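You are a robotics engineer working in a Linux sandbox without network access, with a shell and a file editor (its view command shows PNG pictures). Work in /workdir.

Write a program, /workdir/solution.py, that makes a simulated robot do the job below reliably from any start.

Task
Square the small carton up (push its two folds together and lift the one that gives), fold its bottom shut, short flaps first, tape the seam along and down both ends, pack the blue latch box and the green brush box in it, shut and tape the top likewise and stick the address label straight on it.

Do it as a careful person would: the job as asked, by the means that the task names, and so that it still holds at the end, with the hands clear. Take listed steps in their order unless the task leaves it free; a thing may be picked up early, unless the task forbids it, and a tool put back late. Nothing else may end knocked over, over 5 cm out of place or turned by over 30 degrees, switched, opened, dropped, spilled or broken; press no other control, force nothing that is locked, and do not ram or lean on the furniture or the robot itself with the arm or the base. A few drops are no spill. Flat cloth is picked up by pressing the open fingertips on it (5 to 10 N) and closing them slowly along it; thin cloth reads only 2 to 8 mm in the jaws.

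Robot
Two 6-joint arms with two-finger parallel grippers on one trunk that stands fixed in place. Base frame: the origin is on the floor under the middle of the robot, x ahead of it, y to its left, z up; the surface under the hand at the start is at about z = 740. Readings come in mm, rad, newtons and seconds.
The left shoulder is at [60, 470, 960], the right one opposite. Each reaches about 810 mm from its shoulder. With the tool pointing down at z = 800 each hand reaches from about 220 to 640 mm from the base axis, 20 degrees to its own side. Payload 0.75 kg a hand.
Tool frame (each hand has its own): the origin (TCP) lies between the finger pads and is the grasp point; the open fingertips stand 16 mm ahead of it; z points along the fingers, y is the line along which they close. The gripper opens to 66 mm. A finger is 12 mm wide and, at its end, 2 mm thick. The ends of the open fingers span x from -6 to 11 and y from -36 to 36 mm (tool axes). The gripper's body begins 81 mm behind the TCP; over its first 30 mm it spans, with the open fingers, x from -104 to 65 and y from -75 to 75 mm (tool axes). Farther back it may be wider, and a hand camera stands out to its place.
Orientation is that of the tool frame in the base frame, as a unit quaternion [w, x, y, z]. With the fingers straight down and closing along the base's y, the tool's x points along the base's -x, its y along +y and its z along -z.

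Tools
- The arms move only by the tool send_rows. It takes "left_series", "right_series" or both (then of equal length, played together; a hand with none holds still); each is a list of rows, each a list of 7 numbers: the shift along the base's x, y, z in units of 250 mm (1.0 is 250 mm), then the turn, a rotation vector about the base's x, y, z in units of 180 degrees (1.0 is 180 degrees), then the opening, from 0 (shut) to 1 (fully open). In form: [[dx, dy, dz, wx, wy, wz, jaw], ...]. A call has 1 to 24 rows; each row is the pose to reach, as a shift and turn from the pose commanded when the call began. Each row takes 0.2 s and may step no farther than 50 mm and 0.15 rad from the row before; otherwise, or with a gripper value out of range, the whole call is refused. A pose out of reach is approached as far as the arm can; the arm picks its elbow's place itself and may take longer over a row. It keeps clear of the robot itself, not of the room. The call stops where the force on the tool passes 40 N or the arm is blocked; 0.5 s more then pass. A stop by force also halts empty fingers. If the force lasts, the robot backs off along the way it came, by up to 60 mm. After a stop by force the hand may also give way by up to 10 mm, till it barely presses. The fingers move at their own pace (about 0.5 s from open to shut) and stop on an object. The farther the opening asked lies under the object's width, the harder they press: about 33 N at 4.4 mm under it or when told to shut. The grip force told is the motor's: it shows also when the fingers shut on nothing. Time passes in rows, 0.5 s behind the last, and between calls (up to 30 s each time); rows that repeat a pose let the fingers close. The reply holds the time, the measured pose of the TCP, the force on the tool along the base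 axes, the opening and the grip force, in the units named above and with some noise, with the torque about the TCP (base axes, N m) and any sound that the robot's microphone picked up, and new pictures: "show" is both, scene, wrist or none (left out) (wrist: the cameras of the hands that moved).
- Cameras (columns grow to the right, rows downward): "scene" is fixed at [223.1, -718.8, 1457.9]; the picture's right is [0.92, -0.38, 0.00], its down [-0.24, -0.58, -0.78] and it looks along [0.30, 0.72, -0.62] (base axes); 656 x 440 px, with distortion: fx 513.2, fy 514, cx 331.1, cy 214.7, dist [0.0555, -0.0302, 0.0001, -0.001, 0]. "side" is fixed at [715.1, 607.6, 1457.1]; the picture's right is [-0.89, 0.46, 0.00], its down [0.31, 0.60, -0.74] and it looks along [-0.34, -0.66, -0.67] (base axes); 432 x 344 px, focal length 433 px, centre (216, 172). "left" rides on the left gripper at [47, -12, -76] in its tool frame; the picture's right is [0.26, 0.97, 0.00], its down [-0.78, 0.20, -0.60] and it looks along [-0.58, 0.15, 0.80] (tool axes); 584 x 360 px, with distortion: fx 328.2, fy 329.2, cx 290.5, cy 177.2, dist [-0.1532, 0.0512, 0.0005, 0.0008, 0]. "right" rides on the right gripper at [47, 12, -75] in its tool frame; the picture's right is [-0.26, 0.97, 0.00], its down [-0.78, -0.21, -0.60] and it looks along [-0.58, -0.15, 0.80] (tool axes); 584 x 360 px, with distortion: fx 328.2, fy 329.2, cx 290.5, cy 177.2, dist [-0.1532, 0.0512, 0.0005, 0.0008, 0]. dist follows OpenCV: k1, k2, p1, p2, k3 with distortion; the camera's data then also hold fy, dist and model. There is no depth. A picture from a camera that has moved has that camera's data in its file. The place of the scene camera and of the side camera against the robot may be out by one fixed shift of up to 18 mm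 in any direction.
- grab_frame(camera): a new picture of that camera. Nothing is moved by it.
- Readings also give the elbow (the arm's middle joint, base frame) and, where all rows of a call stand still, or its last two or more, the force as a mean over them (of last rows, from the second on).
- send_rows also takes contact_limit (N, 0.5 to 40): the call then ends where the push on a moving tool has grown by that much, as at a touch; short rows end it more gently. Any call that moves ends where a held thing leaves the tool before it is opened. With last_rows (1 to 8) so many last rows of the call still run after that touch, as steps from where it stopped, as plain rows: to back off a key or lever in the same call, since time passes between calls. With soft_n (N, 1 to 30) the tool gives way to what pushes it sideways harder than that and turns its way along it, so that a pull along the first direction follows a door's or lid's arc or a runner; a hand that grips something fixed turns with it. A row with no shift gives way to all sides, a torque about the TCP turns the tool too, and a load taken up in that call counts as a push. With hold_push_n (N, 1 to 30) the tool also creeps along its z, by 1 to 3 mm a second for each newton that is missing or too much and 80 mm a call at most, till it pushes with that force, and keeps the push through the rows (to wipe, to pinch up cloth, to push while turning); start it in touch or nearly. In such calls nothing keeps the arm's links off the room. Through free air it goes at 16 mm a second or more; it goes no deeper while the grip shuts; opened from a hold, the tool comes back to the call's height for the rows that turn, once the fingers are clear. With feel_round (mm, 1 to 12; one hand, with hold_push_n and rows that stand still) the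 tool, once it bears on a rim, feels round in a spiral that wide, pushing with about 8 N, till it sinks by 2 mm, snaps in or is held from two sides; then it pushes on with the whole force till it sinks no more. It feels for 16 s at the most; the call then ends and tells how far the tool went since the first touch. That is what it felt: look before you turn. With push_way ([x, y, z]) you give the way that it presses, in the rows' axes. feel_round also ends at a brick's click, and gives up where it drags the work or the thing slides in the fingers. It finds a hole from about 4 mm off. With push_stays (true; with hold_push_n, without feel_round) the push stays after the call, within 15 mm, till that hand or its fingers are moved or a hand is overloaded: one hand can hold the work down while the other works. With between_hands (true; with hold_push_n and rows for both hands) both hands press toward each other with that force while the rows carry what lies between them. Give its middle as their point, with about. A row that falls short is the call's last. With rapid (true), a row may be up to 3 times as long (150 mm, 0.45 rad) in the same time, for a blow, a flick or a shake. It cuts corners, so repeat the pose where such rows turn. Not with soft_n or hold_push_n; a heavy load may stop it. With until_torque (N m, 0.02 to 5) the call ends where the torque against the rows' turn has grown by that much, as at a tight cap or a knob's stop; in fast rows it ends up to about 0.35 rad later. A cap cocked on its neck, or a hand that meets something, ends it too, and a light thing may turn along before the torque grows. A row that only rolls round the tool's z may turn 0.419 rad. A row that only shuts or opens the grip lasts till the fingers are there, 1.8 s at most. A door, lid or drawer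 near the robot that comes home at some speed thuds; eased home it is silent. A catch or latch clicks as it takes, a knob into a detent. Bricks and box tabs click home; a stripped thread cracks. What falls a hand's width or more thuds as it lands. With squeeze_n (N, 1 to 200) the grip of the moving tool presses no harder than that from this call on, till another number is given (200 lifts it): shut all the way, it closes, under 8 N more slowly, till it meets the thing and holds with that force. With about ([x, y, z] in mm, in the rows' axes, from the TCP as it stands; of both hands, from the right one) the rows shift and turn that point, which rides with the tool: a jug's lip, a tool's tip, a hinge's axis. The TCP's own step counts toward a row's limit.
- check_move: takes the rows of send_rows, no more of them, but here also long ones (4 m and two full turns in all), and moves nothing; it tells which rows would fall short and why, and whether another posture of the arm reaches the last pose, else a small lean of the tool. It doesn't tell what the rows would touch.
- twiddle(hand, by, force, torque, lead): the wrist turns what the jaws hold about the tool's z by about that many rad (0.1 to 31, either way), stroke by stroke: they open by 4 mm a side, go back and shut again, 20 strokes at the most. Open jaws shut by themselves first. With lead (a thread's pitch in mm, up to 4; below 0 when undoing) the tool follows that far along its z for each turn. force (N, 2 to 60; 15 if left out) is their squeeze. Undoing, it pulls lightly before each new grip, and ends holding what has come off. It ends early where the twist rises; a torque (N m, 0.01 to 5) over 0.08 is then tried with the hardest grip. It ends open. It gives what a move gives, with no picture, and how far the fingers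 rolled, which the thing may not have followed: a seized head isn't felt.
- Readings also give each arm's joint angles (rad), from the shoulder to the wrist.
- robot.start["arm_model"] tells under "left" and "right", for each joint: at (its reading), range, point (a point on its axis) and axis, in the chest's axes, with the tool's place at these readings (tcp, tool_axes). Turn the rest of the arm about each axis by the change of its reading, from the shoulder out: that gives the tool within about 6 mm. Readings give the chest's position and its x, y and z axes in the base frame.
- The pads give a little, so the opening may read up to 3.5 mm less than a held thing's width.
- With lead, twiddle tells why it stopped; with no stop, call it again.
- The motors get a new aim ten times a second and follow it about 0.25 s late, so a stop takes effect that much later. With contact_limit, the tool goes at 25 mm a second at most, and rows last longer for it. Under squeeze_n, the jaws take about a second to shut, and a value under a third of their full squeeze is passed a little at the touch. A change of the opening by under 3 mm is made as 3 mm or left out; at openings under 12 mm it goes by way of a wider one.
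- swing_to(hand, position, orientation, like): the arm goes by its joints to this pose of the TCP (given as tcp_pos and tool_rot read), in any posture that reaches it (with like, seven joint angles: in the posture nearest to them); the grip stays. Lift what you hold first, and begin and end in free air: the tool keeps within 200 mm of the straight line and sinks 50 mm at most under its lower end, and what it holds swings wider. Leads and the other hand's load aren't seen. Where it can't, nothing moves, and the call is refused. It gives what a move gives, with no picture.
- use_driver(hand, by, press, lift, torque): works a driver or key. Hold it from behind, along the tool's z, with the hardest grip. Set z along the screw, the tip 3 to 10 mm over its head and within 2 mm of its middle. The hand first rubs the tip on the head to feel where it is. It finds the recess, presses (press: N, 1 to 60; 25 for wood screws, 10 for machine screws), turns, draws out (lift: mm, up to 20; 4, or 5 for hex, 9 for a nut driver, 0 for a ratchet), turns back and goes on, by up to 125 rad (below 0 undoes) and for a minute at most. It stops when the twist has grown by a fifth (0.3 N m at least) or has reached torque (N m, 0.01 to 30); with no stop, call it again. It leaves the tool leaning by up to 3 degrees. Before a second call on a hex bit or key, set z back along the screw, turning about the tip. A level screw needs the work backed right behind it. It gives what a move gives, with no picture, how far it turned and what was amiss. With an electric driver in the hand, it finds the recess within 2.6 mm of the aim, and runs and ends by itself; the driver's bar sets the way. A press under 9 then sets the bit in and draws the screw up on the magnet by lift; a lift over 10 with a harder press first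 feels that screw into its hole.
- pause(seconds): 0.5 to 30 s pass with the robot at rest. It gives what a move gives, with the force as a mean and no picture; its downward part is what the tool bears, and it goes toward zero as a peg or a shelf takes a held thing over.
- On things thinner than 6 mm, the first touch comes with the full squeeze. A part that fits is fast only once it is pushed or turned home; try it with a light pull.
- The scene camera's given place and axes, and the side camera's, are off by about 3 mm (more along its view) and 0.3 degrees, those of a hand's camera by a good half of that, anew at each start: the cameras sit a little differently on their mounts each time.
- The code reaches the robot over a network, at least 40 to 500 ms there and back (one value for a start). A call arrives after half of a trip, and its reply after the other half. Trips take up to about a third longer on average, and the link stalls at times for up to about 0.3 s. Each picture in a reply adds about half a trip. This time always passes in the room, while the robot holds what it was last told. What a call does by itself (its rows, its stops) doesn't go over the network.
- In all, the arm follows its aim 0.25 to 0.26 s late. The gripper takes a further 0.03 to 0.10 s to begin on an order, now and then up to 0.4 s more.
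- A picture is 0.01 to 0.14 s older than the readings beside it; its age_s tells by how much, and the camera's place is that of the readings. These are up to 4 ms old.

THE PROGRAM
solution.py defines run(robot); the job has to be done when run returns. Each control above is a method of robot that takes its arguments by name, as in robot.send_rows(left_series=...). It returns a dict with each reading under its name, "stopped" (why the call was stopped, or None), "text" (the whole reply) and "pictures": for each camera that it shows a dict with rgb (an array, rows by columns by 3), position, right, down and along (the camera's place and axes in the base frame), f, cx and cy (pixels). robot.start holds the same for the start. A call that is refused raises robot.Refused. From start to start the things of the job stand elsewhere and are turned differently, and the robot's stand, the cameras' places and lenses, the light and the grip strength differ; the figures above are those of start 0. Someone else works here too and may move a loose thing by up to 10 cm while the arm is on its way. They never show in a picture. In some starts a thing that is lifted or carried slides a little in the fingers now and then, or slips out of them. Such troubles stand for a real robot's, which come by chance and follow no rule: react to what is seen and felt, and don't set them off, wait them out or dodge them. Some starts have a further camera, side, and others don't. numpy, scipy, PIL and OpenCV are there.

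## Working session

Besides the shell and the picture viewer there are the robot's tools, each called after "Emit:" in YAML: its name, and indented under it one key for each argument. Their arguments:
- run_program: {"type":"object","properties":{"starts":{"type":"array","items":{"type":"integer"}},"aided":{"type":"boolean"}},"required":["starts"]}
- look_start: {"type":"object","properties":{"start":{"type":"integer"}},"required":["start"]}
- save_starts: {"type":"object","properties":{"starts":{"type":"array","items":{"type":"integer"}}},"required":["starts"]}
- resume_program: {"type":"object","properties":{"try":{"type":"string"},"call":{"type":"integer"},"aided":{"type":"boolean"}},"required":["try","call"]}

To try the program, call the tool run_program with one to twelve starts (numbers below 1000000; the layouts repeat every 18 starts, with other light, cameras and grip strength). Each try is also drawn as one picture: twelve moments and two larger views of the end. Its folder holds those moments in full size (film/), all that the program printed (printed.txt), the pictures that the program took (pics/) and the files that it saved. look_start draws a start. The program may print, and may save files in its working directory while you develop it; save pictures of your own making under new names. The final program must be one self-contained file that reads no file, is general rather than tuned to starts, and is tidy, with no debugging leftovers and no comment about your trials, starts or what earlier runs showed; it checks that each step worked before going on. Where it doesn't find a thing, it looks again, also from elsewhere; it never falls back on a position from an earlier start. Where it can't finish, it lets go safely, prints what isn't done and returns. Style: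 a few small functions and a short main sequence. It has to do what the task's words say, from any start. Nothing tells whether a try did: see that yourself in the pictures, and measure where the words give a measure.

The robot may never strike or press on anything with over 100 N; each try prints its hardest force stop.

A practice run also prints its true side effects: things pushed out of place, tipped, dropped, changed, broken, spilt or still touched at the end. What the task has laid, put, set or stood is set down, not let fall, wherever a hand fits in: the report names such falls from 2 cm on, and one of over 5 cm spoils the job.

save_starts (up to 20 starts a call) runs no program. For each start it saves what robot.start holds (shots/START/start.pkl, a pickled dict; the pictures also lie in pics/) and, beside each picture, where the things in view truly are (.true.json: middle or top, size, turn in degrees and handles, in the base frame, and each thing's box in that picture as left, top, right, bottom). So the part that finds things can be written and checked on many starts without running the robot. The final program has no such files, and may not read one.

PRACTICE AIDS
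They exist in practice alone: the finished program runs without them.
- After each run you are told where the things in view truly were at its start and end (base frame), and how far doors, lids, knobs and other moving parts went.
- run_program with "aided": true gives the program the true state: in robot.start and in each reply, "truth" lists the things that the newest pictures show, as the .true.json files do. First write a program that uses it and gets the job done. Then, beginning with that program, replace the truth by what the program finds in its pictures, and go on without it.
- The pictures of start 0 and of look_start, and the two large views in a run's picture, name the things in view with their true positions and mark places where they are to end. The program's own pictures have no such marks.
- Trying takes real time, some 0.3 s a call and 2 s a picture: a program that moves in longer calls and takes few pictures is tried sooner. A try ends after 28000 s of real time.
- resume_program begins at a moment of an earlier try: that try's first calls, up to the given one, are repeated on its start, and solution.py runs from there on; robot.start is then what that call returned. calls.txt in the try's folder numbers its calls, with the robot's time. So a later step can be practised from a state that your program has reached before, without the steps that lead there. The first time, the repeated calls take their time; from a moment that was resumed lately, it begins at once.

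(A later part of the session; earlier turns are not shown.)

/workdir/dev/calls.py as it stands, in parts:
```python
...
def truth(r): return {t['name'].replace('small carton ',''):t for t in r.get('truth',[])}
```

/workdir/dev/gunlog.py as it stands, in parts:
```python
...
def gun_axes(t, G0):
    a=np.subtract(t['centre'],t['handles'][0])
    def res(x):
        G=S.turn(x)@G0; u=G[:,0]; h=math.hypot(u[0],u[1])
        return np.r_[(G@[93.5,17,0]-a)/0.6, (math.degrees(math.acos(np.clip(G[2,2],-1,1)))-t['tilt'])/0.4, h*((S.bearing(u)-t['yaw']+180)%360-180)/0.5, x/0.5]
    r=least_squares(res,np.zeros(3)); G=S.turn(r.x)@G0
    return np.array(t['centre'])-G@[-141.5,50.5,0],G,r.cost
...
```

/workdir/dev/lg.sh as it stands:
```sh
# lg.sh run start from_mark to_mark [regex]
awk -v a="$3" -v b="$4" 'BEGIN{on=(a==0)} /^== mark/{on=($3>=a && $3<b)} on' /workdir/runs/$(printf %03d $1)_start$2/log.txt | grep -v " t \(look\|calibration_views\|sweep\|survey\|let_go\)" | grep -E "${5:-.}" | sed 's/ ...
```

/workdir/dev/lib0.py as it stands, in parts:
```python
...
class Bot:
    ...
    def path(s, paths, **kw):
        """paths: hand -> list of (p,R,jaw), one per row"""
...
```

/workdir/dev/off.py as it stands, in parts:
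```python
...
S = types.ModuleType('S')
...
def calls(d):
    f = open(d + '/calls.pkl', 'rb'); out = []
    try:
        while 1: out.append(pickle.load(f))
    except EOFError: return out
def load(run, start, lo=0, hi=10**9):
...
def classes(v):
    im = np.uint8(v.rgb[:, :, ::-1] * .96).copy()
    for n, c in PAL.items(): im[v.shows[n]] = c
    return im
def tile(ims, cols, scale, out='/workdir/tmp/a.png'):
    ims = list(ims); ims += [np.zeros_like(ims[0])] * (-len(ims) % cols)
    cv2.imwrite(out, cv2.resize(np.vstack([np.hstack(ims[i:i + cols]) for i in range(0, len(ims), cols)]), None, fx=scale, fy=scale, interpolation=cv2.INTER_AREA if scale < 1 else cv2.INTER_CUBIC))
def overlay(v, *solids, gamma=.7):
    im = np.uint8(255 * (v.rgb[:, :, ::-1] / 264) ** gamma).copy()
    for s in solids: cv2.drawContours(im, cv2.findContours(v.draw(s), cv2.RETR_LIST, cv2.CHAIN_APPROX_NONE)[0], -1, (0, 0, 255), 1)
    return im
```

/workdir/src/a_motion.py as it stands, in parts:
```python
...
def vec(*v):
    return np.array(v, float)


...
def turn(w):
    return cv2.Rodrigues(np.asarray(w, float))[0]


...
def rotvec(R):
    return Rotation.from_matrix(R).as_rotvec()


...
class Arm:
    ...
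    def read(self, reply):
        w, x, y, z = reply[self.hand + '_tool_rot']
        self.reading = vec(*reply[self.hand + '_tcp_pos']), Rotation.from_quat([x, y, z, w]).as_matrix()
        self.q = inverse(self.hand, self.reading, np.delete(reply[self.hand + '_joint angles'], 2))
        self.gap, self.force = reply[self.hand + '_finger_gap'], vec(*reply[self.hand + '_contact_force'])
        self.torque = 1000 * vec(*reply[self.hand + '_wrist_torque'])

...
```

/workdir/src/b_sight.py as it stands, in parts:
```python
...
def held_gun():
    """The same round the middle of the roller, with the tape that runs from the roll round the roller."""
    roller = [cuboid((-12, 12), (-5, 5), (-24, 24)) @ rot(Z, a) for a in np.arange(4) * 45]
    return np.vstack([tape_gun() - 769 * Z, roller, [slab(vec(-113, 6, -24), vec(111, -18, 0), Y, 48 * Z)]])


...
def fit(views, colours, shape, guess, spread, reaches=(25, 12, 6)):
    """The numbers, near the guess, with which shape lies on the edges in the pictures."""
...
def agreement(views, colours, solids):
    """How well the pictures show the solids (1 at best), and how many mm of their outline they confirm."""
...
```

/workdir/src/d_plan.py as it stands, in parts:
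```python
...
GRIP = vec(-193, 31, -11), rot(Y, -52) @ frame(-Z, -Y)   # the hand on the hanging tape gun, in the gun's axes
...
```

```bash
cd /workdir; cat src/b_sight.py src/c_look.py
```

```text
# ---------------------------------------------------------------- the things' shapes

LONG, WIDE, FLAP, BOARD = 220., 150., 76., 3.5
HINGE = (50.7, 46.7)                     # of the long and of the short flaps, from the carton's middle
ON_FLAPS, ON_BOTTOM = TABLE + 126.3, TABLE + 52.3    # height of the middle of a standing carton
CUBE = grid((0, 1), (0, 1), (0, 1))
EDGES = np.array([(a, a | bit) for a in range(8) for bit in (1, 2, 4) if not a & bit])


def slab(corner, *sides):
    return corner + CUBE @ np.array(sides)


def cuboid(x, y, z):
    return slab(vec(x[0], y[0], z[0]), (x[1] - x[0]) * X, (y[1] - y[0]) * Y, (z[1] - z[0]) * Z)


def panels(corner_angle, bends, under):
    """Walls and flaps round the carton's middle, long and short in turn; the upper flaps have bends of their own."""
    side = WIDE * flat(corner_angle)
    corners = [-LONG / 2 * X - side / 2, LONG / 2 * X - side / 2, LONG / 2 * X + side / 2, -LONG / 2 * X + side / 2]
    for i, (a, b) in enumerate(zip(corners, corners[1:] + corners[:1])):
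        along, half = unit(b - a), HINGE[i % 2]
        out = np.cross(along, Z)
        yield slab(a - half * Z, b - a, 2 * half * Z, BOARD * out)
        for up, bend in ((Z, bends[i]), (-Z, under)):
            c, s, _ = flat(bend)
            yield slab(a + 3 * along + half * up, b - a - 6 * along, FLAP * (c * up - s * out), BOARD * (c * out + s * up))


def lying(corner_angle):
    """The carton on its front wall, round the middle of that wall; its length points to the fold that rises."""
    solids = np.array(list(panels(corner_angle, (0, 0, 0, 0), 0))) + WIDE / 2 * flat(corner_angle)
    return solids[..., [0, 2, 1]] + (TABLE + BOARD) * Z


def standing(level):
    def shape(corner_angle=90, *bends):
        return np.array(list(panels(corner_angle, bends or (0, 0, 0, 0), 0 if level == ON_FLAPS else 90))) + level * Z
    return shape


def plain(length, width, low, high):
    return lambda: cuboid((-length / 2, length / 2), (-width / 2, width / 2), (low, high))[None]


def tape_gun():
    """Handle and roll, round the roller; the length points from the handle to the roller."""
    roll = [cuboid((-53, 53), (-10.5, 10.5), (745, 793)) @ rot(Z, a) + vec(-104, 59, 0) for a in np.arange(8) * 22.5]
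    return np.array(roll + [cuboid((-295, -172), (23, 43), (754, 784))])


def held_gun():
    """The same round the middle of the roller, with the tape that runs from the roll round the roller."""
    roller = [cuboid((-12, 12), (-5, 5), (-24, 24)) @ rot(Z, a) for a in np.arange(4) * 45]
    return np.vstack([tape_gun() - 769 * Z, roller, [slab(vec(-113, 6, -24), vec(111, -18, 0), Y, 48 * Z)]])


def leaflet():
    return slab(vec(-210, -96, TABLE), 420 * X, vec(0, 135, 265), Y)[None]


def placed(solids, x, y, heading):
    return solids @ rz(math.radians(heading)).T + vec(x, y, 0)


def made(kind, place, angles=()):
    """A thing of a kind at an x, y and heading; the angles are the further numbers of its shape."""
    return Thing((*place[:2], kind.level), place[2], np.ptp(kind.shape(*angles), axis=(0, 1)) / 2, kind, angles)


def solids_of(thing):
    return placed(thing.kind.shape(*thing.angles), *thing.place)


def bounds(thing):
    solids = thing.kind.shape(*thing.angles)
    return Thing(placed(solids.min(axis=(0, 1)) + thing.half, *thing.place), thing.heading, thing.half)


CARTON = 'carton'
FLAP_STATES = [(90, long, right, long, left) for long, right, left in
               ((0, 0, 0), (-40, 0, 0), (-40, 92, 0), (-40, 0, 92), (-40, 92, 92), (52, 92, 92), (90, 90, 90))]
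Kind = collections.namedtuple('Kind', 'name colours shape level distance states', defaults=[()])
BLUE = Kind('blue box', 'blue/table tan', plain(95, 50, TABLE, TABLE + 40), TABLE + 20, 240)
GREEN = Kind('green box', 'green/table tan', plain(85, 45, TABLE, TABLE + 32), TABLE + 16, 240)
LABEL = Kind('label', 'white/table grey tan', plain(114, 76, 814.6, 815), 815, 240)
STUCK = Kind('stuck label', 'white/tan orange', plain(114, 76, ON_BOTTOM + 52.4, ON_BOTTOM + 52.8), ON_BOTTOM + 52.6, 300)
GUN = Kind('tape gun', 'yellow orange/table', tape_gun, TABLE + 29, 340)
HELD_GUN = 'yellow orange tan/table grey white'
LEAFLET = Kind('leaflet', 'white/table grey', leaflet, TABLE, 450)
LYING = Kind(CARTON, 'tan/table', lying, TABLE + BOARD, 430, [(2,), (30,), (60,), (90,), (120,)])
INVERTED = Kind(CARTON, 'tan orange/table grey', standing(ON_FLAPS), ON_FLAPS, 400, FLAP_STATES)
UPRIGHT = Kind(CARTON, 'tan orange/table grey', standing(ON_BOTTOM), ON_BOTTOM, 400, FLAP_STATES)


# ---------------------------------------------------------------- pictures

COLOURS = {'table': (-0.27, 0.13), 'grey': (-0.08, -0.03), 'tan': (0.11, -0.25), 'blue': (-0.62, 0.48),
           'green': (-0.65, -0.33), 'yellow': (0.16, -0.95), 'orange': (0.33, -0.7)}    # log(R/G), log(B/G)
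SIZE, FOCAL = (680, 420), 328.
FINGER = np.vstack([grid((-6, 11), (0, 2), [TIP]), grid((-36, 30), (0, 30), [-72])])


class View:
    """A picture of a hand's camera, undistorted and sorted by colour."""

    def __init__(self, arm, picture):
        R = axes_of(picture) @ arm.lens[1].T
        self.arm, self.askew = arm, np.zeros(6)
        self.q = inverse(arm.hand, (picture['position'] - R @ arm.lens[0], R), arm.q)
        self.aim()
        own = np.array([[picture['f'], 0, picture['cx']], [0, picture['fy'], picture['cy']], [0, 0, 1]])
        new = np.array([[FOCAL, 0, SIZE[0] / 2], [0, FOCAL, SIZE[1] / 2], [0, 0, 1]])
        maps = cv2.initUndistortRectifyMap(own, vec(*picture['dist']), None, new, SIZE, cv2.CV_32FC1)
        smooth = cv2.GaussianBlur(np.float32(picture['rgb']) + 8, (0, 0), 0.8)
        rgb = cv2.remap(smooth, *maps, cv2.INTER_LINEAR, borderValue=(np.nan,) * 3)
        p, R = forward(arm.hand, self.q + arm.offset)
        fingers = self.draw([p + (FINGER + arm.gap / 2 * Y) * (1, side, 1) @ R.T for side in (1, -1)])
        self.free = np.isfinite(rgb[..., 0]) & (cv2.dilate(fingers, np.ones((11, 11))) == 0)
        self.rgb = np.nan_to_num(rgb, nan=8)
        tint = np.log(self.rgb[..., ::2] / self.rgb[..., 1:2])
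        table = self.free & (np.linalg.norm(tint - COLOURS['table'], axis=2) < 0.13) & (self.rgb[..., 1] > 55)
        if table.sum() > 5000:
            arm.casts.append([*np.median(tint[table], axis=0) - COLOURS['table'], np.percentile(self.rgb[table][:, 1], 70)])
        *cast, level = np.median(arm.casts or [(0, 0, 130)], axis=0)
        tint, self.bright = tint - cast, self.rgb[..., 1] / level
        kind = np.argmin([np.linalg.norm(tint - c, axis=2) for c in COLOURS.values()], axis=0)
        kind[(self.bright > 0.7) & (tint[..., 1] > 0.29)] = list(COLOURS).index('blue')    # a sheen makes it paler
        self.shows = {name: self.free & (kind == i) for i, name in enumerate(COLOURS)}
        self.shows['white'] = self.shows['grey'] & (self.bright > 0.85)
        self.shows['grey'] &= ~self.shows['white'] & (self.rgb[..., 1] > 24)
        for name in ('blue', 'green'):
            self.fill(name)

    def fill(self, colour):
        """Gives the stickers and print on a box the colour of the box."""
        mask = np.zeros(SIZE[::-1], np.uint8)
        for contour in cv2.findContours(np.uint8(self.shows[colour]), cv2.RETR_EXTERNAL, cv2.CHAIN_APPROX_SIMPLE)[0]:
            if cv2.contourArea(contour) > 100:
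                cv2.fillConvexPoly(mask, cv2.convexHull(contour), 1)
        for name in ('table', 'grey', 'white', 'tan'):
            self.shows[name] &= mask == 0
        self.shows[colour] |= self.free & (mask > 0)

    def aim(self):
        """Works out where the camera truly was."""
        p, R = forward(self.arm.hand, self.q + self.arm.offset)
        askew = self.arm.askew + self.askew
        self.place, self.axes = p + R @ (self.arm.lens[0] + askew[:3]), R @ self.arm.lens[1] @ turn(askew[3:])

    def project(self, points):
        local = (points - self.place) @ self.axes
        return FOCAL * local[..., :2] / np.maximum(local[..., 2:], 10) + np.divide(SIZE, 2)

    def draw(self, solids):
        mask = np.zeros(SIZE[::-1], np.uint8)
        for corners in self.project(np.array(solids)):
            cv2.fillConvexPoly(mask, cv2.convexHull(np.int32(np.round(corners * 8))), 1, shift=3)
        return mask

    def evidence(self, colours):
        """For colours given as 'own/background': 1 where the picture shows the former, -1 for the latter, else 0."""
        own, background = (sum(self.shows[c] for c in part.split()) for part in colours.split('/'))
        return np.float32(own - background)

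    def edges(self, solids, evidence, reach):
        """Points of the solids' outline (as corners and weights), its normals and where the picture shows it."""
        corners = solids.reshape(-1, 3)
        ends = (8 * np.arange(len(solids))[:, None, None] + EDGES).reshape(-1, 2)
        counts = (np.linalg.norm(corners[ends[:, 0]] - corners[ends[:, 1]], axis=1) / 7).astype(int)
        share = np.concatenate([(np.arange(n) + 0.5) / n for n in counts if n])[:, None]
        ends = np.repeat(ends, counts, axis=0)
        a, b = corners[ends[:, 0]], corners[ends[:, 1]]
        pixels = self.project(a + share * (b - a))
        normals = (self.project(a + (share + 0.01) * (b - a)) - pixels)[:, ::-1] * (1, -1)
        normals /= np.linalg.norm(normals, axis=1, keepdims=True) + 1e-9
        mask = self.draw(solids)
        normals *= (sample(mask, pixels - 1.8 * normals) - sample(mask, pixels + 1.8 * normals))[:, None]
        on = np.flatnonzero(normals.any(axis=1))
        run = np.arange(-reach - 5, reach + 5.1, 0.5)
        total = np.cumsum(sample(evidence, pixels[on, None] + run[:, None] * normals[on, None], 1), axis=1)
        step = (2 * total[:, 10:-10] - total[:, :-20] - total[:, 20:]) / 10
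        best = (step - 0.2 * np.abs(run[10:-10]) / reach).argmax(axis=1) if len(on) else on
        found = step[np.arange(len(on)), best] > 1.4
        on, out = on[found], run[10 + best[found], None] + 0.25
        return ends[on], share[on], normals[on], pixels[on] + out * normals[on]

    def misfit(self, solids, edges):
        ends, share, normals, seen = edges
        a, b = solids.reshape(-1, 3)[ends.T]
        return ((self.project(a + share * (b - a)) - seen) * normals).sum(axis=1)


def sample(image, pixels, order=0):
    return map_coordinates(image, [pixels[..., 1], pixels[..., 0]], order=order, output=np.float32)


def fit(views, colours, shape, guess, spread, reaches=(25, 12, 6)):
    """The numbers, near the guess, with which shape lies on the edges in the pictures."""
    evidence, x = [view.evidence(colours) for view in views], np.zeros(len(guess))
    for reach in reaches:
        solids = shape(guess + x * spread)
        edges = [view.edges(solids, e, reach) for view, e in zip(views, evidence)]

        def residuals(x):
            solids = shape(guess + x * spread)
            r = np.concatenate([view.misfit(solids, e) for view, e in zip(views, edges)]) / (reach / 4)
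            return np.r_[np.sign(r) * np.sqrt(np.log1p(r * r)) * 0.7, x]

        x = least_squares(residuals, x, max_nfev=8).x
    shape(guess + x * spread)
    return guess + x * spread


def hunt(views, colours, solids, xs, ys, headings):
    """The place on a grid at which the solids' points fall on their colours and those round them do not."""
    middles = solids.mean(axis=1, keepdims=True)
    inner = (0.55 * solids[:, None] + 0.35 * solids[:, :, None] + 0.1 * middles[:, None]).reshape(-1, 3)
    inner = inner[np.random.default_rng(0).permutation(len(inner))[:120]]
    low, high = solids.min(axis=(0, 1)), solids.max(axis=(0, 1))
    rim = np.array([low + (high - low) * (a, b, 1) + (2 * a - 1, 2 * b - 1, 0) * vec(20, 20, 0)
                    for a, b in grid(*[np.linspace(0, 1, 5)] * 2) if a in (0, 1) or b in (0, 1)])
    places, scores = grid(xs, ys, [0])[:, None], np.zeros((len(headings), len(xs) * len(ys)))
    for view in views:
        evidence = view.evidence(colours)
        for score, heading in zip(scores, headings):
            inside, outside = (sample(evidence, view.project(places + placed(p, 0, 0, heading))) for p in (inner, rim))
            score += inside.mean(axis=1) - np.maximum(outside, 0).mean(axis=1)
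    h, i = np.unravel_index(scores.argmax(), scores.shape)
    return vec(*places[i, 0, :2], headings[h])


def agreement(views, colours, solids):
    """How well the pictures show the solids (1 at best), and how many mm of their outline they confirm."""
    inside, confirmed = [], 0
    for view in views:
        evidence = view.evidence(colours)
        inside.append(evidence[view.draw(solids) > 0])
        confirmed += 7 * (np.abs(view.misfit(solids, view.edges(solids, evidence, 4))) < 2.5).sum()
    inside = np.concatenate(inside)
    return inside.sum() / (np.abs(inside).sum() + 200), confirmed


def spill(views, colours, solids):
    """The share of a band round the solids that has their own colour."""
    band = []
    for view in views:
        near, far = (cv2.dilate(view.draw(solids), np.ones((n, n))) for n in (7, 23))
        band.append(view.evidence(colours)[(far > near) & view.free])
    return np.mean(np.concatenate([*band, [0]]) > 0)


def table_edges(views):
    """Where the table begins in front of the robot, and where it ends on the left: a sharp step with no table beyond."""
    def edge(run, points):
        votes, voters = 0, 20
        for view in views:
            images = np.log(view.rgb[..., 1]), 1. * view.free, 1. * (view.shows['table'] & (view.bright > 0.5))
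            shade, free, table = (sample(image, view.project(points)).reshape(len(run), -1) for image in images)
            step = np.abs(shade[:-4] - shade[2:-2]) > 0.15
            votes = votes + (step * table[:-4] * free[2:-2] - 0.25 * table[4:]).sum(axis=1)
            voters = voters + free[2:-2].sum(axis=1)
        return run[1 + (votes / voters).argmax()]

    xs, ys = np.arange(400, 150, -4), np.arange(100, 600, 4)
    front = edge(xs, grid(xs, range(-300, 200, 10), [TABLE]))
    return front, edge(ys, grid(ys, range(front + 20, 640, 10), [TABLE])[:, [1, 0, 2]])
# ---------------------------------------------------------------- finding things

def look_poses(b, hand, target, distance, leans, sides):
    """Free poses from which a hand's camera has the target above and between the fingers."""
    lens, axes = b.arm[hand].lens
    sight = frame(axes @ vec(0, -0.15, 1), axes[:, 1])
    for lean, side, roll in grid(leans, sides, range(0, 360, 30)):
        ray = tilt(bearing(target - SHOULDER[hand]) + side, lean, roll)
        pose = tip(target - distance * ray[:, 2], ray @ sight.T, lens)
        if b.room(hand, pose) > 25 and inverse(hand, pose)[2] < 2.45:
            yield pose


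def snap(b, hand):
    return View(b.arm[hand], b.robot.grab_frame(camera=hand)['pictures'][hand])


def look(b, hands, target, distance, lean=0, side=0):
    """Pictures of a place; a hand that cannot look as steeply as asked looks more aslant."""
    goals = {}
    for hand, more in itertools.product(hands, (0, 15, 30, 45)):
        if hand not in goals:
            poses = list(look_poses(b, hand, target, distance + more, [lean + more], [side, side - 30, side + 30]))
            if poses:
                goals[hand] = min(poses, key=lambda p: np.abs(inverse(hand, p) - b.arm[hand].aim) @ (3, 3, 3, 1, 1, 0.7))
    if goals:
        b.travel(goals, {h: 1 for h in goals})
    return [snap(b, h) for h in goals]


def note(b, thing):
    """Enters a thing as found, and among the obstacles."""
    b.found[thing.kind.name] = thing
    if thing.kind is LEAFLET:
        b.things.update({f'leaflet {i}': thing.block((0, -22 * i, 44 + 88 * i), (210, 97 - 22 * i, 44)) for i in range(3)})
    elif thing.kind is LABEL:
        b.things.update(label=bounds(thing), feeder=thing.block((26, 0, -38), (60, 61, 38)))
    else:
        b.things[thing.kind.name] = bounds(thing)
    return thing


def match(views, guess):
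    """The thing as the pictures show it near a guess, and whether they bear it out."""
    kind, n = guess.kind, len(guess.angles)
    x = fit(views, kind.colours, lambda x: placed(kind.shape(*x[3:]), *x[:3]),
            np.r_[guess.place, guess.angles], vec(15, 15, 8, 8, 15, 15, 15, 15)[:3 + n])
    thing = made(kind, x[:3], x[3:])
    inside, outline = agreement(views, kind.colours, solids_of(thing))
    if kind.name == CARTON:
        return thing, inside > 0.85 and outline > 500
    return thing, inside > 0.65 and outline > 130 and spill(views, kind.colours, solids_of(thing)) < 0.25


def clearest(views, finds):
    return max(finds, key=lambda find: (find[1], agreement(views, find[0].kind.colours, solids_of(find[0]))[1]))


def search(views, kind, xs, ys, headings):
    """As match, for a thing that may be anywhere within ranges of x, y and heading."""
    places = (hunt(views, kind.colours, kind.shape(), np.arange(*xs, 12), np.arange(*ys, 12), some)
              for some in np.array_split(np.arange(*headings, 9), 3))
    return clearest(views, [match(views, made(kind, place)) for place in places])


def recognise(views, guess):
    """As match, but a thing that is not as it was thought to be is sought round that place, in all its states."""
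    kind, (thing, seen) = guess.kind, match(views, guess)
    if seen:
        return thing, seen
    near, turns = np.arange(-150, 151, 10), np.arange(-1, 1, 1 / 12) * (45 if kind.name == CARTON else 180 if kind is GUN else 90)
    ranges = list(map(np.add, guess.place, (near, near, turns)))
    return clearest(views, [match(views, made(kind, hunt(views, kind.colours, kind.shape(*angles), *ranges), angles))
                            for angles in kind.states or [guess.angles]])


def locate(b, hands, guess):
    """Looks for a thing near a guess, from elsewhere too if need be."""
    target = vec(*bounds(note(b, guess)).centre[:2], guess.centre[2])
    for farther, lean, side in ((0, 0, 0), (80, 15, 40), (140, 15, -40)):
        views = look(b, hands, target, guess.kind.distance + farther, lean + 30 * (len(hands) - 1), side)
        thing, seen = recognise(views, guess) if views else (guess, False)
        if seen:
            return note(b, thing)
    raise Failed(f'the {guess.kind.name} is not to be seen as it should be')


def approach(b, hand, thing, hover, jaw=1):
    """Brings a hand to its pose over a thing and makes sure that the thing still lies there; if not, it follows."""
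    for _ in range(4):
        b.travel({hand: hover(thing)}, {hand: jaw})
        b.trim(hand)
        views = [snap(b, hand)]
        shown, seen = match(views, thing)
        if seen and np.abs(shown.place - thing.place).max() < 6:
            return note(b, shown)
        if not seen and agreement(views, thing.kind.colours, solids_of(thing))[0] > 0.9:
            return thing
        shown, seen = recognise(views, thing)
        b.shift({hand: 60 * Z})
        thing = locate(b, [hand], shown if seen else thing)
    raise Failed(f'the {thing.kind.name} does not stay where it is seen')


def calibration_views(b, hand, carton):
    """Pictures of the flat carton from postures as unlike as can be."""
    spots = ((75, 0, 400), (75 - 150 * SIDE[hand], 90, 260), (75 - 150 * SIDE[hand], -90, 280))
    poses = [p for a, c, far in spots for p in look_poses(b, hand, carton.at(a, c), far, (0, 20, 35), (-60, 0, 60))]
    if len(poses) < 20:
        poses += look_poses(b, hand, carton.at(*spots[1][:2]), 420, (40, 50), (-60, 0, 60))
    check(poses, 'the carton lies too far off')
    joints = np.array([inverse(hand, p) for p in poses]) * (2, 2, 2, 1, 1.5, 0.7)
    picks, views = [np.linalg.norm(joints - joints.mean(axis=0), axis=1).argmin()], []
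    while len(picks) < 7:
        picks.append(np.linalg.norm(joints[:, None] - joints[picks], axis=2).min(axis=1).argmax())
    while picks:
        picks.sort(key=lambda i: -np.abs(inverse(hand, poses[i]) - b.arm[hand].aim).max())
        b.travel({hand: poses[picks.pop()]})
        views.append(snap(b, hand))
    b.home(hand)
    return views


def calibrate(b, views, guess):
    """Finds the flat carton together with how far each joint's reading and each camera's mount are off."""
    solids, arms = lying(2), list(b.arm.values())

    def shape(x):
        for arm, (offset, askew) in zip(arms, x[3:].reshape(2, 2, 6)):
            arm.aim, arm.offset, arm.askew = arm.aim + offset - arm.offset, offset, askew
        for view in views:
            view.aim()
        return placed(solids, *x[:3])

    errors = np.r_[np.radians([1, 0.6, 0.6, 2.5, 2.5, 2.5]), [1.2] * 3, np.radians([0.17] * 3)]
    x = fit(views, LYING.colours, shape, np.r_[guess, np.zeros(24)], np.r_[40, 40, 10, errors, errors], (50, 30, 15, 8, 5))
    shown = [agreement([view], LYING.colours, shape(x)) for view in views]
    good = [view.arm.hand for view, (inside, outline) in zip(views, shown) if inside > 0.95 and outline > 250]
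    check(min(map(good.count, HANDS)) >= 5 and len(good) >= 0.85 * sum(outline > 250 for _, outline in shown),
          'the flat carton is not to be seen clearly')
    return made(LYING, x, [2])


def sweep(b):
    """Pictures of the whole table, each time from a little elsewhere."""
    views, lean = [], 10 * (b.tries % 3)
    for hand, spots in (('right', ((480, -560), (420, -220))), ('left', ((450, 200), (300, 230), (380, -20)))):
        for spot in spots:
            views += look(b, [hand], vec(*spot, TABLE), 450, lean)
        b.home(hand)
    return views


def survey(b):
    """Calibrates the arms on the flat carton and finds everything on the table."""
    b.things.update(near=Thing((450, 0, 778), 0, (250, 900, 38)), far=Thing((900, 0, 870), 0, (270, 900, 140)))
    b.home(*HANDS)
    views = sweep(b)
    place = hunt(views, LYING.colours, lying(2), np.arange(220, 640, 15), np.arange(-380, 130, 15), np.arange(-139, -40, 7))
    for hand in HANDS:
        views += calibration_views(b, hand, made(LYING, place, [2]))
    note(b, calibrate(b, views, place))
    b.front, b.edge = table_edges(views)
    leaflet = note(b, search(views, LEAFLET, (640, 960), (-520, 100), (-114, -65))[0])
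    for view in views:
        view.shows['white'] &= cv2.dilate(view.draw(solids_of(leaflet)), np.ones((15, 15))) == 0
    for kind, *ranges in ((LABEL, (350, 740), (-180, 400), (-60, 61)), (GUN, (420, 880), (-880, -340), (-40, 61)),
                          (BLUE, (200, 720), (-250, 480), (0, 180)), (GREEN, (200, 720), (-250, 480), (0, 180))):
        thing, seen = search(views, kind, *ranges)
        note(b, thing if seen else locate(b, ['right' if kind is GUN else 'left'], thing))
    del b.things['near'], b.things['far']
```

```bash
cd /workdir; cat tmp/g6.py; cat dev/off.py; cat dev/gunlog.py; W=160 bash dev/lg.sh 55 56 6 7 | head -50; ls runs/055_start56/pics | tail -20
```

```text
import sys; sys.path.insert(0,'/workdir/dev')
from gunlog import *
ims=[]
for start in (37,43,46,40):
    arms,views,_=load(54,start,200,300)
    for v in [v for v in views if v.arm.hand=='right' and v.who and ('hold_down' in v.who)][:1]:
        p,R=S.forward('right',v.q+v.arm.offset); solids=S.held_gun()
        def shape(x): return p+(solids-S.GRIP[0]-x[:3])@S.turn(np.radians(x[3:]))@S.GRIP[1]@R.T
        x=S.fit([v],'yellow orange/table grey white',shape,np.zeros(6),S.vec(6,2,6,2,3,1.5),(40,20,10,5))
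        G0=R@S.GRIP[1].T; o,G,_=gun_axes(v.truth['yellow tape gun'],G0)
        print(start,'est',x,'true',G.T@(p-o)-S.GRIP[0],-np.degrees(S.rotvec(G0.T@G)))
        ims+=[overlay(v,shape(x),gamma=.6),classes(v)]
tile(ims,4,0.5)
"""offline loading of views"""
import sys, glob, pickle, json, types, time
import numpy as np, cv2
S = types.ModuleType('S')
for f in sorted(glob.glob('/workdir/src/[a-d]_*.py')): exec(compile(open(f).read(), f, 'exec'), S.__dict__)
np.set_printoptions(precision=1, suppress=True, linewidth=200)
def calls(d):
    f = open(d + '/calls.pkl', 'rb'); out = []
    try:
        while 1: out.append(pickle.load(f))
    except EOFError: return out
def load(run, start, lo=0, hi=10**9):
    d = '/workdir/runs/%03d_start%d' % (run, start) if isinstance(run, int) else run; C = calls(d)
    st = pickle.load(open('/workdir/shots/%d/start.pkl' % start, 'rb')) if 'left' not in C[0][2].get('pictures', {}) else C[0][2]
    arms = {h: S.Arm(h, st) for h in S.HANDS}; views = []; truth = {}
    marks = sorted(glob.glob(d + '/mark_*.pkl')) or sorted(glob.glob('/workdir/runs/*_start%d/mark_1.pkl' % start))
    if marks:
        for h in S.HANDS: arms[h].lens = pickle.load(open(marks[-1], 'rb'))['arms'][h]['lens']
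    files = {h: [f for f in sorted(glob.glob(d + '/pics/*_%s.png' % h))] for h in S.HANDS}
    pos = {f: json.load(open(f[:-4] + '.json'))['position'] for h in files for f in files[h]}
    for i, (n, k, r, x) in enumerate(C):
        truth.update({t['name']: t for t in r.get('truth', [])})
        if 'left_tcp_pos' in r:
            for a in arms.values(): a.read(r)
        if n == 'grab_frame' and k['camera'] in S.HANDS:
            h = k['camera']; p = dict(r['pictures'][h]); f = [f for f in files[h] if np.allclose(pos[f], p['position'], atol=.11)][0]; files[h].remove(f)
            num = x['n'] if x else i
            if not lo <= num <= hi: continue
            if x: arms[h].offset, arms[h].askew = x['cal'][h]
            p['rgb'] = cv2.imread(f)[:, :, ::-1]; v = S.View(arms[h], p); v.who, v.file, v.picture, v.n, v.truth = x and [w[0] for w in x['who']], f, p, num, dict(truth); views.append(v)
    return arms, views, truth
PAL = dict(table=(150, 110, 70), grey=(70, 70, 70), tan=(110, 160, 200), blue=(255, 0, 0), green=(0, 200, 0), yellow=(0, 255, 255), orange=(0, 120, 255), white=(255, 255, 255))
def classes(v):
    im = np.uint8(v.rgb[:, :, ::-1] * .96).copy()
    for n, c in PAL.items(): im[v.shows[n]] = c
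    return im
def tile(ims, cols, scale, out='/workdir/tmp/a.png'):
    ims = list(ims); ims += [np.zeros_like(ims[0])] * (-len(ims) % cols)
    cv2.imwrite(out, cv2.resize(np.vstack([np.hstack(ims[i:i + cols]) for i in range(0, len(ims), cols)]), None, fx=scale, fy=scale, interpolation=cv2.INTER_AREA if scale < 1 else cv2.INTER_CUBIC))
def overlay(v, *solids, gamma=.7):
    im = np.uint8(255 * (v.rgb[:, :, ::-1] / 264) ** gamma).copy()
    for s in solids: cv2.drawContours(im, cv2.findContours(v.draw(s), cv2.RETR_LIST, cv2.CHAIN_APPROX_NONE)[0], -1, (0, 0, 255), 1)
    return im
# gunlog.py run start lo hi : true gun pose against the hand and the carton
import sys; sys.path.insert(0,'/workdir/dev')
from off import *
import math
from scipy.optimize import least_squares
from scipy.spatial.transform import Rotation
src=open('/workdir/dev/tools.py').read(); i=src.index('def cframe'); j=src.index('def state'); exec(src[i:j], S.__dict__)
def gun_axes(t, G0):
    a=np.subtract(t['centre'],t['handles'][0])
    def res(x):
        G=S.turn(x)@G0; u=G[:,0]; h=math.hypot(u[0],u[1])
        return np.r_[(G@[93.5,17,0]-a)/0.6, (math.degrees(math.acos(np.clip(G[2,2],-1,1)))-t['tilt'])/0.4, h*((S.bearing(u)-t['yaw']+180)%360-180)/0.5, x/0.5]
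    r=least_squares(res,np.zeros(3)); G=S.turn(r.x)@G0
    return np.array(t['centre'])-G@[-141.5,50.5,0],G,r.cost
if __name__=='__main__':
  run,start,lo,hi=map(int,sys.argv[1:5]); d='/workdir/runs/%03d_start%d'%(run,start); C=calls(d); T={}
  arm=S.Arm('right',pickle.load(open('/workdir/shots/%d/start.pkl'%start,'rb')) if 'left' not in C[0][2].get('pictures',{}) else C[0][2])
  for n,k,r,x in C:
    T.update({t['name']:t for t in r.get('truth',[])})
    if not x or not lo<=x['n']<=hi or 'right_tcp_pos' not in r or n!='send_rows' or 'right_series' not in k: continue
    t={t['name']:t for t in r.get('truth',[])}.get('yellow tape gun')
    if not t: continue
    arm.read(r); arm.offset=x['cal']['right'][0]; p,R=arm.pose; G0=R@S.GRIP[1].T
    o,G,cost=gun_axes(t,G0); rel=np.degrees(S.rotvec(G0.T@G)); tcp=G.T@(p-o)
    c,Rc=S.cframe({k:v for k,v in T.items()}); h=S.nearest(S.bearing(Rc[:,0]),135); cart=S.Thing(c,h)
    l=cart.local(o)-(0,0,S.TOP); u,w=cart.axes@G[:,0],cart.axes@G[:,2]
    print('#%d %-12s roller(%4.0f %3.0f %4.0f) pitch %5.1f axle yaw %5.1f tilt %5.1f | in grip rot%s tcp%s F%s g%.1f %s'%(x['n'],x['who'][-2][0] if x['who'][-2][0]!='play' else [w[0] for w in x['who'] if w[0] not in('play','move','g','f','roll','run')][-1],*l,math.degrees(math.atan2(-u[2],-u[0])),math.degrees(math.asin(w[0])),math.degrees(math.asin(w[2])),rel.round(0),tcp.round(0),(cart.axes@arm.force).round(0),arm.gap,r['text'].partition('heard')[2].partition('\n')[0][:30]))
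== mark 6 call 226 tape the bottom
#227 678s t tape:1642 L(309 368 999) e(-1 -2 -1) F(1 0 -1) g66 w87 b[97 94 50 50] c(324 -114 866) h142
#229 685s t approach:800 R(525 -705 887) e(-3 -1 -4) F(-1 0 -2) g66 w87 b[? ? ? ?] c(332 11 866) h31 z+1
   SEE tape gun guess (625 -673 36) -> [ 619.6 -668.    37.1]  True 0.98 210 (true [482.0 -714.0 769.0] 37.0 0)
#233 692s m take_gun:1490 R(449 -755 802) e(-3 2 -4) F(-2 0 -2) g66 w87 b[? ? ? ?] c(332 11 866) h31 z+1
#235 696s m take_gun:1492 R(449 -755 748) e(-2 2 -3) F(-3 4 -1) g66 w87 b[? ? ? ?] c(332 11 866) h31 z+1
#236 700s g take_gun:1493 R(450 -755 748) e(-2 1 -3) F(-2 3 1) g22 w87 b[? ? ? ?] c(332 11 866) h31 z+1
#237 701s g take_gun:1494 R(450 -756 748) e(-1 1 -3) F(-2 2 0) g22 w87 b[? ? ? ?] c(332 11 866) h31 z+1
#239 708s m take_gun:1499 R(451 -756 928) e(-1 1 -4) F(2 -3 -4) g22 w87 b[? ? ? ?] c(332 11 866) h31 z+1
#240 710s g take_gun:1500 R(451 -756 928) e(-1 1 -3) F(0 1 -5) g22 w87 b[? ? ? ?] c(332 11 866) h31 z+1
#242 720s t gauge_gun:1517 R(511 -238 1135) e(-1 -1 -3) F(4 0 -2) g22 w87 b[97 94 50 50] c(324 -114 866) h142
FAILED tape the bottom : the tape gun does not sit in the hand as it should
#250 734s g let_go:1756 L(381 -47 1127) e(0 0 -5) F(1 1 -1) g66 w87 b[97 ? 50 50] c(325 -113 866) h141
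#251 737s m let_go:1757 L(373 -8 1176) e(0 0 -4) F(0 1 -1) g66 w87 b[97 ? 50 50] c(325 -113 866) h141
#253 745s m put_back:1532 R(511 -238 1176) e(-1 -1 -2) F(4 1 -1) g22 w87 b[97 ? 50 50] c(325 -113 866) h141
#255 756s t put_back:1533 R(449 -757 921) e(-3 0 -5) F(-2 0 -5) g22 w? b[? ? ? ?]
#256 761s m put_back:1534 R(452 -758 771) e(1 -2 -1) F(0 1 -2) g22 w? b[? ? ? ?]
#257 763s m put_back:1536 R(449 -757 750) e(-2 -1 -1) F(-1 0 6) g22 w? b[? ? ? ?]
#258 765s g put_back:1537 R(450 -757 750) e(-2 -1 -1) F(0 0 1) g66 w? b[? ? ? ?]
#259 768s m put_back:1539 R(437 -768 838) e(-3 -2 -2) F(0 0 0) g66 w? b[? ? ? ?]
   SEE carton guess (320 -115 142) -> [ 320.7 -114.8  142.4] [86.4 54.2 92.  50.1 93.7] True 0.92 1862 w87 b[97 94 50 50] c(324 -114 866) h142
#265 789s t tape:1642 L(308 370 996) e(-2 0 -4) F(0 1 -1) g66 w87 b[97 94 50 50] c(324 -114 866) h142
#267 796s t approach:800 R(522 -701 885) e(-2 1 -6) F(-4 1 -2) g66 w? b[? ? ? ?]
   SEE tape gun guess (620 -668 37) -> [ 621.6 -673.4   36.3]  True 0.98 329 (true [483.0 -716.0 769.0] 37.0 0)
#272 804s m take_gun:1490 R(453 -761 803) e(0 -1 -3) F(5 -4 0) g66 w? b[? ? ? ?]
#275 810s m take_gun:1492 R(452 -758 749) e(-1 1 -2) F(-1 1 1) g66 w? b[? ? ? ?]
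#276 814s g take_gun:1493 R(453 -760 751) e(1 -1 0) F(1 -1 0) g22 w? b[? ? ? ?]
#277 815s g take_gun:1494 R(453 -760 751) e(0 -1 0) F(-3 3 0) g22 w? b[? ? ? ?]
#279 822s m take_gun:1499 R(451 -759 930) e(-2 0 -1) F(1 -1 -4) g22 w? b[? ? ? ?]
#280 824s g take_gun:1500 R(451 -759 931) e(-1 1 -1) F(-1 0 -5) g22 w? b[? ? ? ?]
#282 834s t gauge_gun:1517 R(512 -237 1137) e(-1 0 -1) F(3 1 -4) g22 w87 b[97 94 50 50] c(324 -114 866) h142
FAILED tape the bottom : the tape gun does not sit in the hand as it should
#290 849s g let_go:1756 L(381 -47 1126) e(0 0 -6) F(-2 1 -1) g66 w87 b[97 ? 50 50] c(325 -113 866) h141
#291 851s m let_go:1757 L(375 -8 1175) e(2 0 -5) F(2 0 0) g66 w87 b[97 ? 50 50] c(325 -113 866) h141
#293 860s m put_back:1532 R(510 -237 1177) e(-4 0 -1) F(-1 0 -6) g22 w87 b[97 ? 50 50] c(325 -113 866) h141
#295 870s t put_back:1533 R(451 -760 923) e(-2 -1 -3) F(-1 1 -6) g22 w? b[? ? ? ?]
#296 875s m put_back:1534 R(452 -761 772) e(0 -2 1) F(-3 2 -2) g22 w? b[? ? ? ?]
#297 878s m put_back:1536 R(451 -760 752) e(-1 -1 1) F(-6 5 -2) g22 w? b[? ? ? ?]
#298 880s g put_back:1537 R(451 -760 752) e(-1 -1 1) F(0 0 2) g66 w? b[? ? ? ?]
#299 882s m put_back:1539 R(439 -770 836) e(-1 -1 -4) F(4 -4 0) g66 w? b[? ? ? ?]
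   SEE carton guess (321 -115 142) -> [ 321.  -115.2  142.3] [86.  54.6 92.  50.4 96.9] True 0.93 1904 w87 b[97 94 50 50] c(324 -114 866) h142
#305 903s t tape:1642 L(308 370 997) e(-2 0 -3) F(0 1 -2) g66 w87 b[97 94 50 50] c(324 -114 866) h142
#307 910s t approach:800 R(522 -707 886) e(-3 -1 -5) F(3 -2 1) g66 w87 b[? ? ? ?] c(332 11 866) h31 z+1
   SEE tape gun guess (622 -673 36) -> [ 624.4 -677.8   35.7]  True 0.98 322 (true [485.0 -720.0 769.0] 35.0 0)
#312 918s m take_gun:1490 R(454 -763 806) e(0 -1 0) F(-1 0 -2) g66 w87 b[? ? ? ?] c(332 11 866) h31 z+1
#313 921s m take_gun:1492 R(453 -762 750) e(-1 0 -2) F(-4 3 0) g66 w? b[? ? ? ?]
#314 925s g take_gun:1493 R(454 -762 750) e(-1 0 -1) F(-4 3 0) g22 w? b[? ? ? ?]
#315 926s g take_gun:1494 R(454 -763 750) e(-1 -1 -1) F(-2 2 0) g22 w? b[? ? ? ?]
#317 933s m take_gun:1499 R(454 -762 932) e(0 0 1) F(-1 0 -4) g22 w? b[? ? ? ?]
#318 935s g take_gun:1500 R(454 -762 932) e(0 0 1) F(0 -1 -4) g22 w? b[? ? ? ?]
329_left.json
329_left.png
331_left.json
331_left.png
332_scene.json
332_scene.png
347_left.json
347_left.png
348_right.json
348_right.png
355_right.json
355_right.png
367_left.json
367_left.png
369_left.json
369_left.png
371_left.json
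371_left.png
372_scene.json
372_scene.png
```

```bash
cd /workdir; cat > tmp/g7.py <<'E'
import sys; sys.path.insert(0,'/workdir/dev')
from gunlog import *
run=int(sys.argv[1]); ims=[]
for start in map(int,sys.argv[2].split(',')):
    arms,views,_=load(run,start,0,10**6)
    C=calls('/workdir/runs/%03d_start%d'%(run,start))
    vs=[v for v in views if v.arm.hand=='left' and v.who and 'gauge_gun' in v.who]
    for v in vs[:int(sys.argv[3])]:
        n,k,r,x=[c for c in C if c[3] and c[3]['n']==v.n][0]
        arm=arms['right']; arm.read(r); arm.offset=x['cal']['right'][0]; p,R=arm.pose; solids=S.held_gun()
        def shape(x): return p+(solids-S.GRIP[0]-x[:3])@S.turn(np.radians(x[3:]))@S.GRIP[1]@R.T
        x=S.fit([v],S.HELD_GUN,shape,np.zeros(6),S.vec(6,3,6,1,3,1.5))
        G0=R@S.GRIP[1].T; o,G,_=gun_axes(v.truth['yellow tape gun'],G0)
        print(start,v.n,'est',x,S.agreement([v],S.HELD_GUN,shape(x)),'true',G.T@(p-o)-S.GRIP[0],-np.degrees(S.rotvec(G0.T@G)))
        ims+=[overlay(v,shape(x),gamma=.6),classes(v)]
tile(ims,2,float(sys.argv[4]))
E
python3 tmp/g7.py 55 56 3 1
```

```text
Traceback (most recent call last):
  File "/workdir/tmp/g7.py", line 10, in <module>
    arm=arms['right']; arm.read(r); arm.offset=x['cal']['right'][0]; p,R=arm.pose; solids=S.held_gun()
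                       ~~~~~~~~^^^
  File "/workdir/src/a_motion.py", line 238, in read
    w, x, y, z = reply[self.hand + '_tool_rot']
                 ~~~~~^^^^^^^^^^^^^^^^^^^^^^^^^
KeyError: 'right_tool_rot'
```

View /workdir/tmp/a.png

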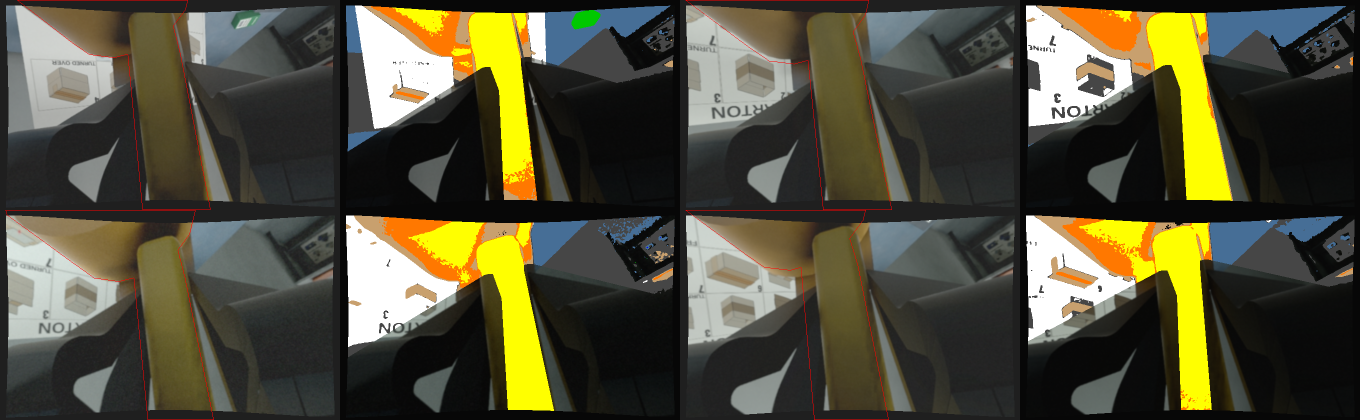

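```bash
cd /workdir; python3 - <<'E'
s=open('tmp/g7.py').read()
s=s.replace("[c for c in C if c[3] and c[3]['n']==v.n][0]","[c for c in C if c[3] and c[3]['n']<=v.n and 'right_tool_rot' in c[2]][-1]")
open('tmp/g7.py','w').write(s)
E
python3 tmp/g7.py 55 56 3 1
```

```text
56 244 est [-3.  -2.8  1.2  0.1  1.3 -0.1] (np.float32(0.4872519), np.int64(315)) true [-1.2 -1.9  2.1] [-1.2  2.5 -0.3]
56 246 est [-4.3 -3.4 -0.5 -0.9  2.9 -1.4] (np.float32(0.62664074), np.int64(392)) true [-1.1 -2.1  1.5] [1.  2.6 0.1]
56 248 est [-2.  -1.8  1.6 -0.2  1.  -0.5] (np.float32(0.4038432), np.int64(371)) true [-1.1 -2.1  1.5] [0.8 2.7 0.1]
```

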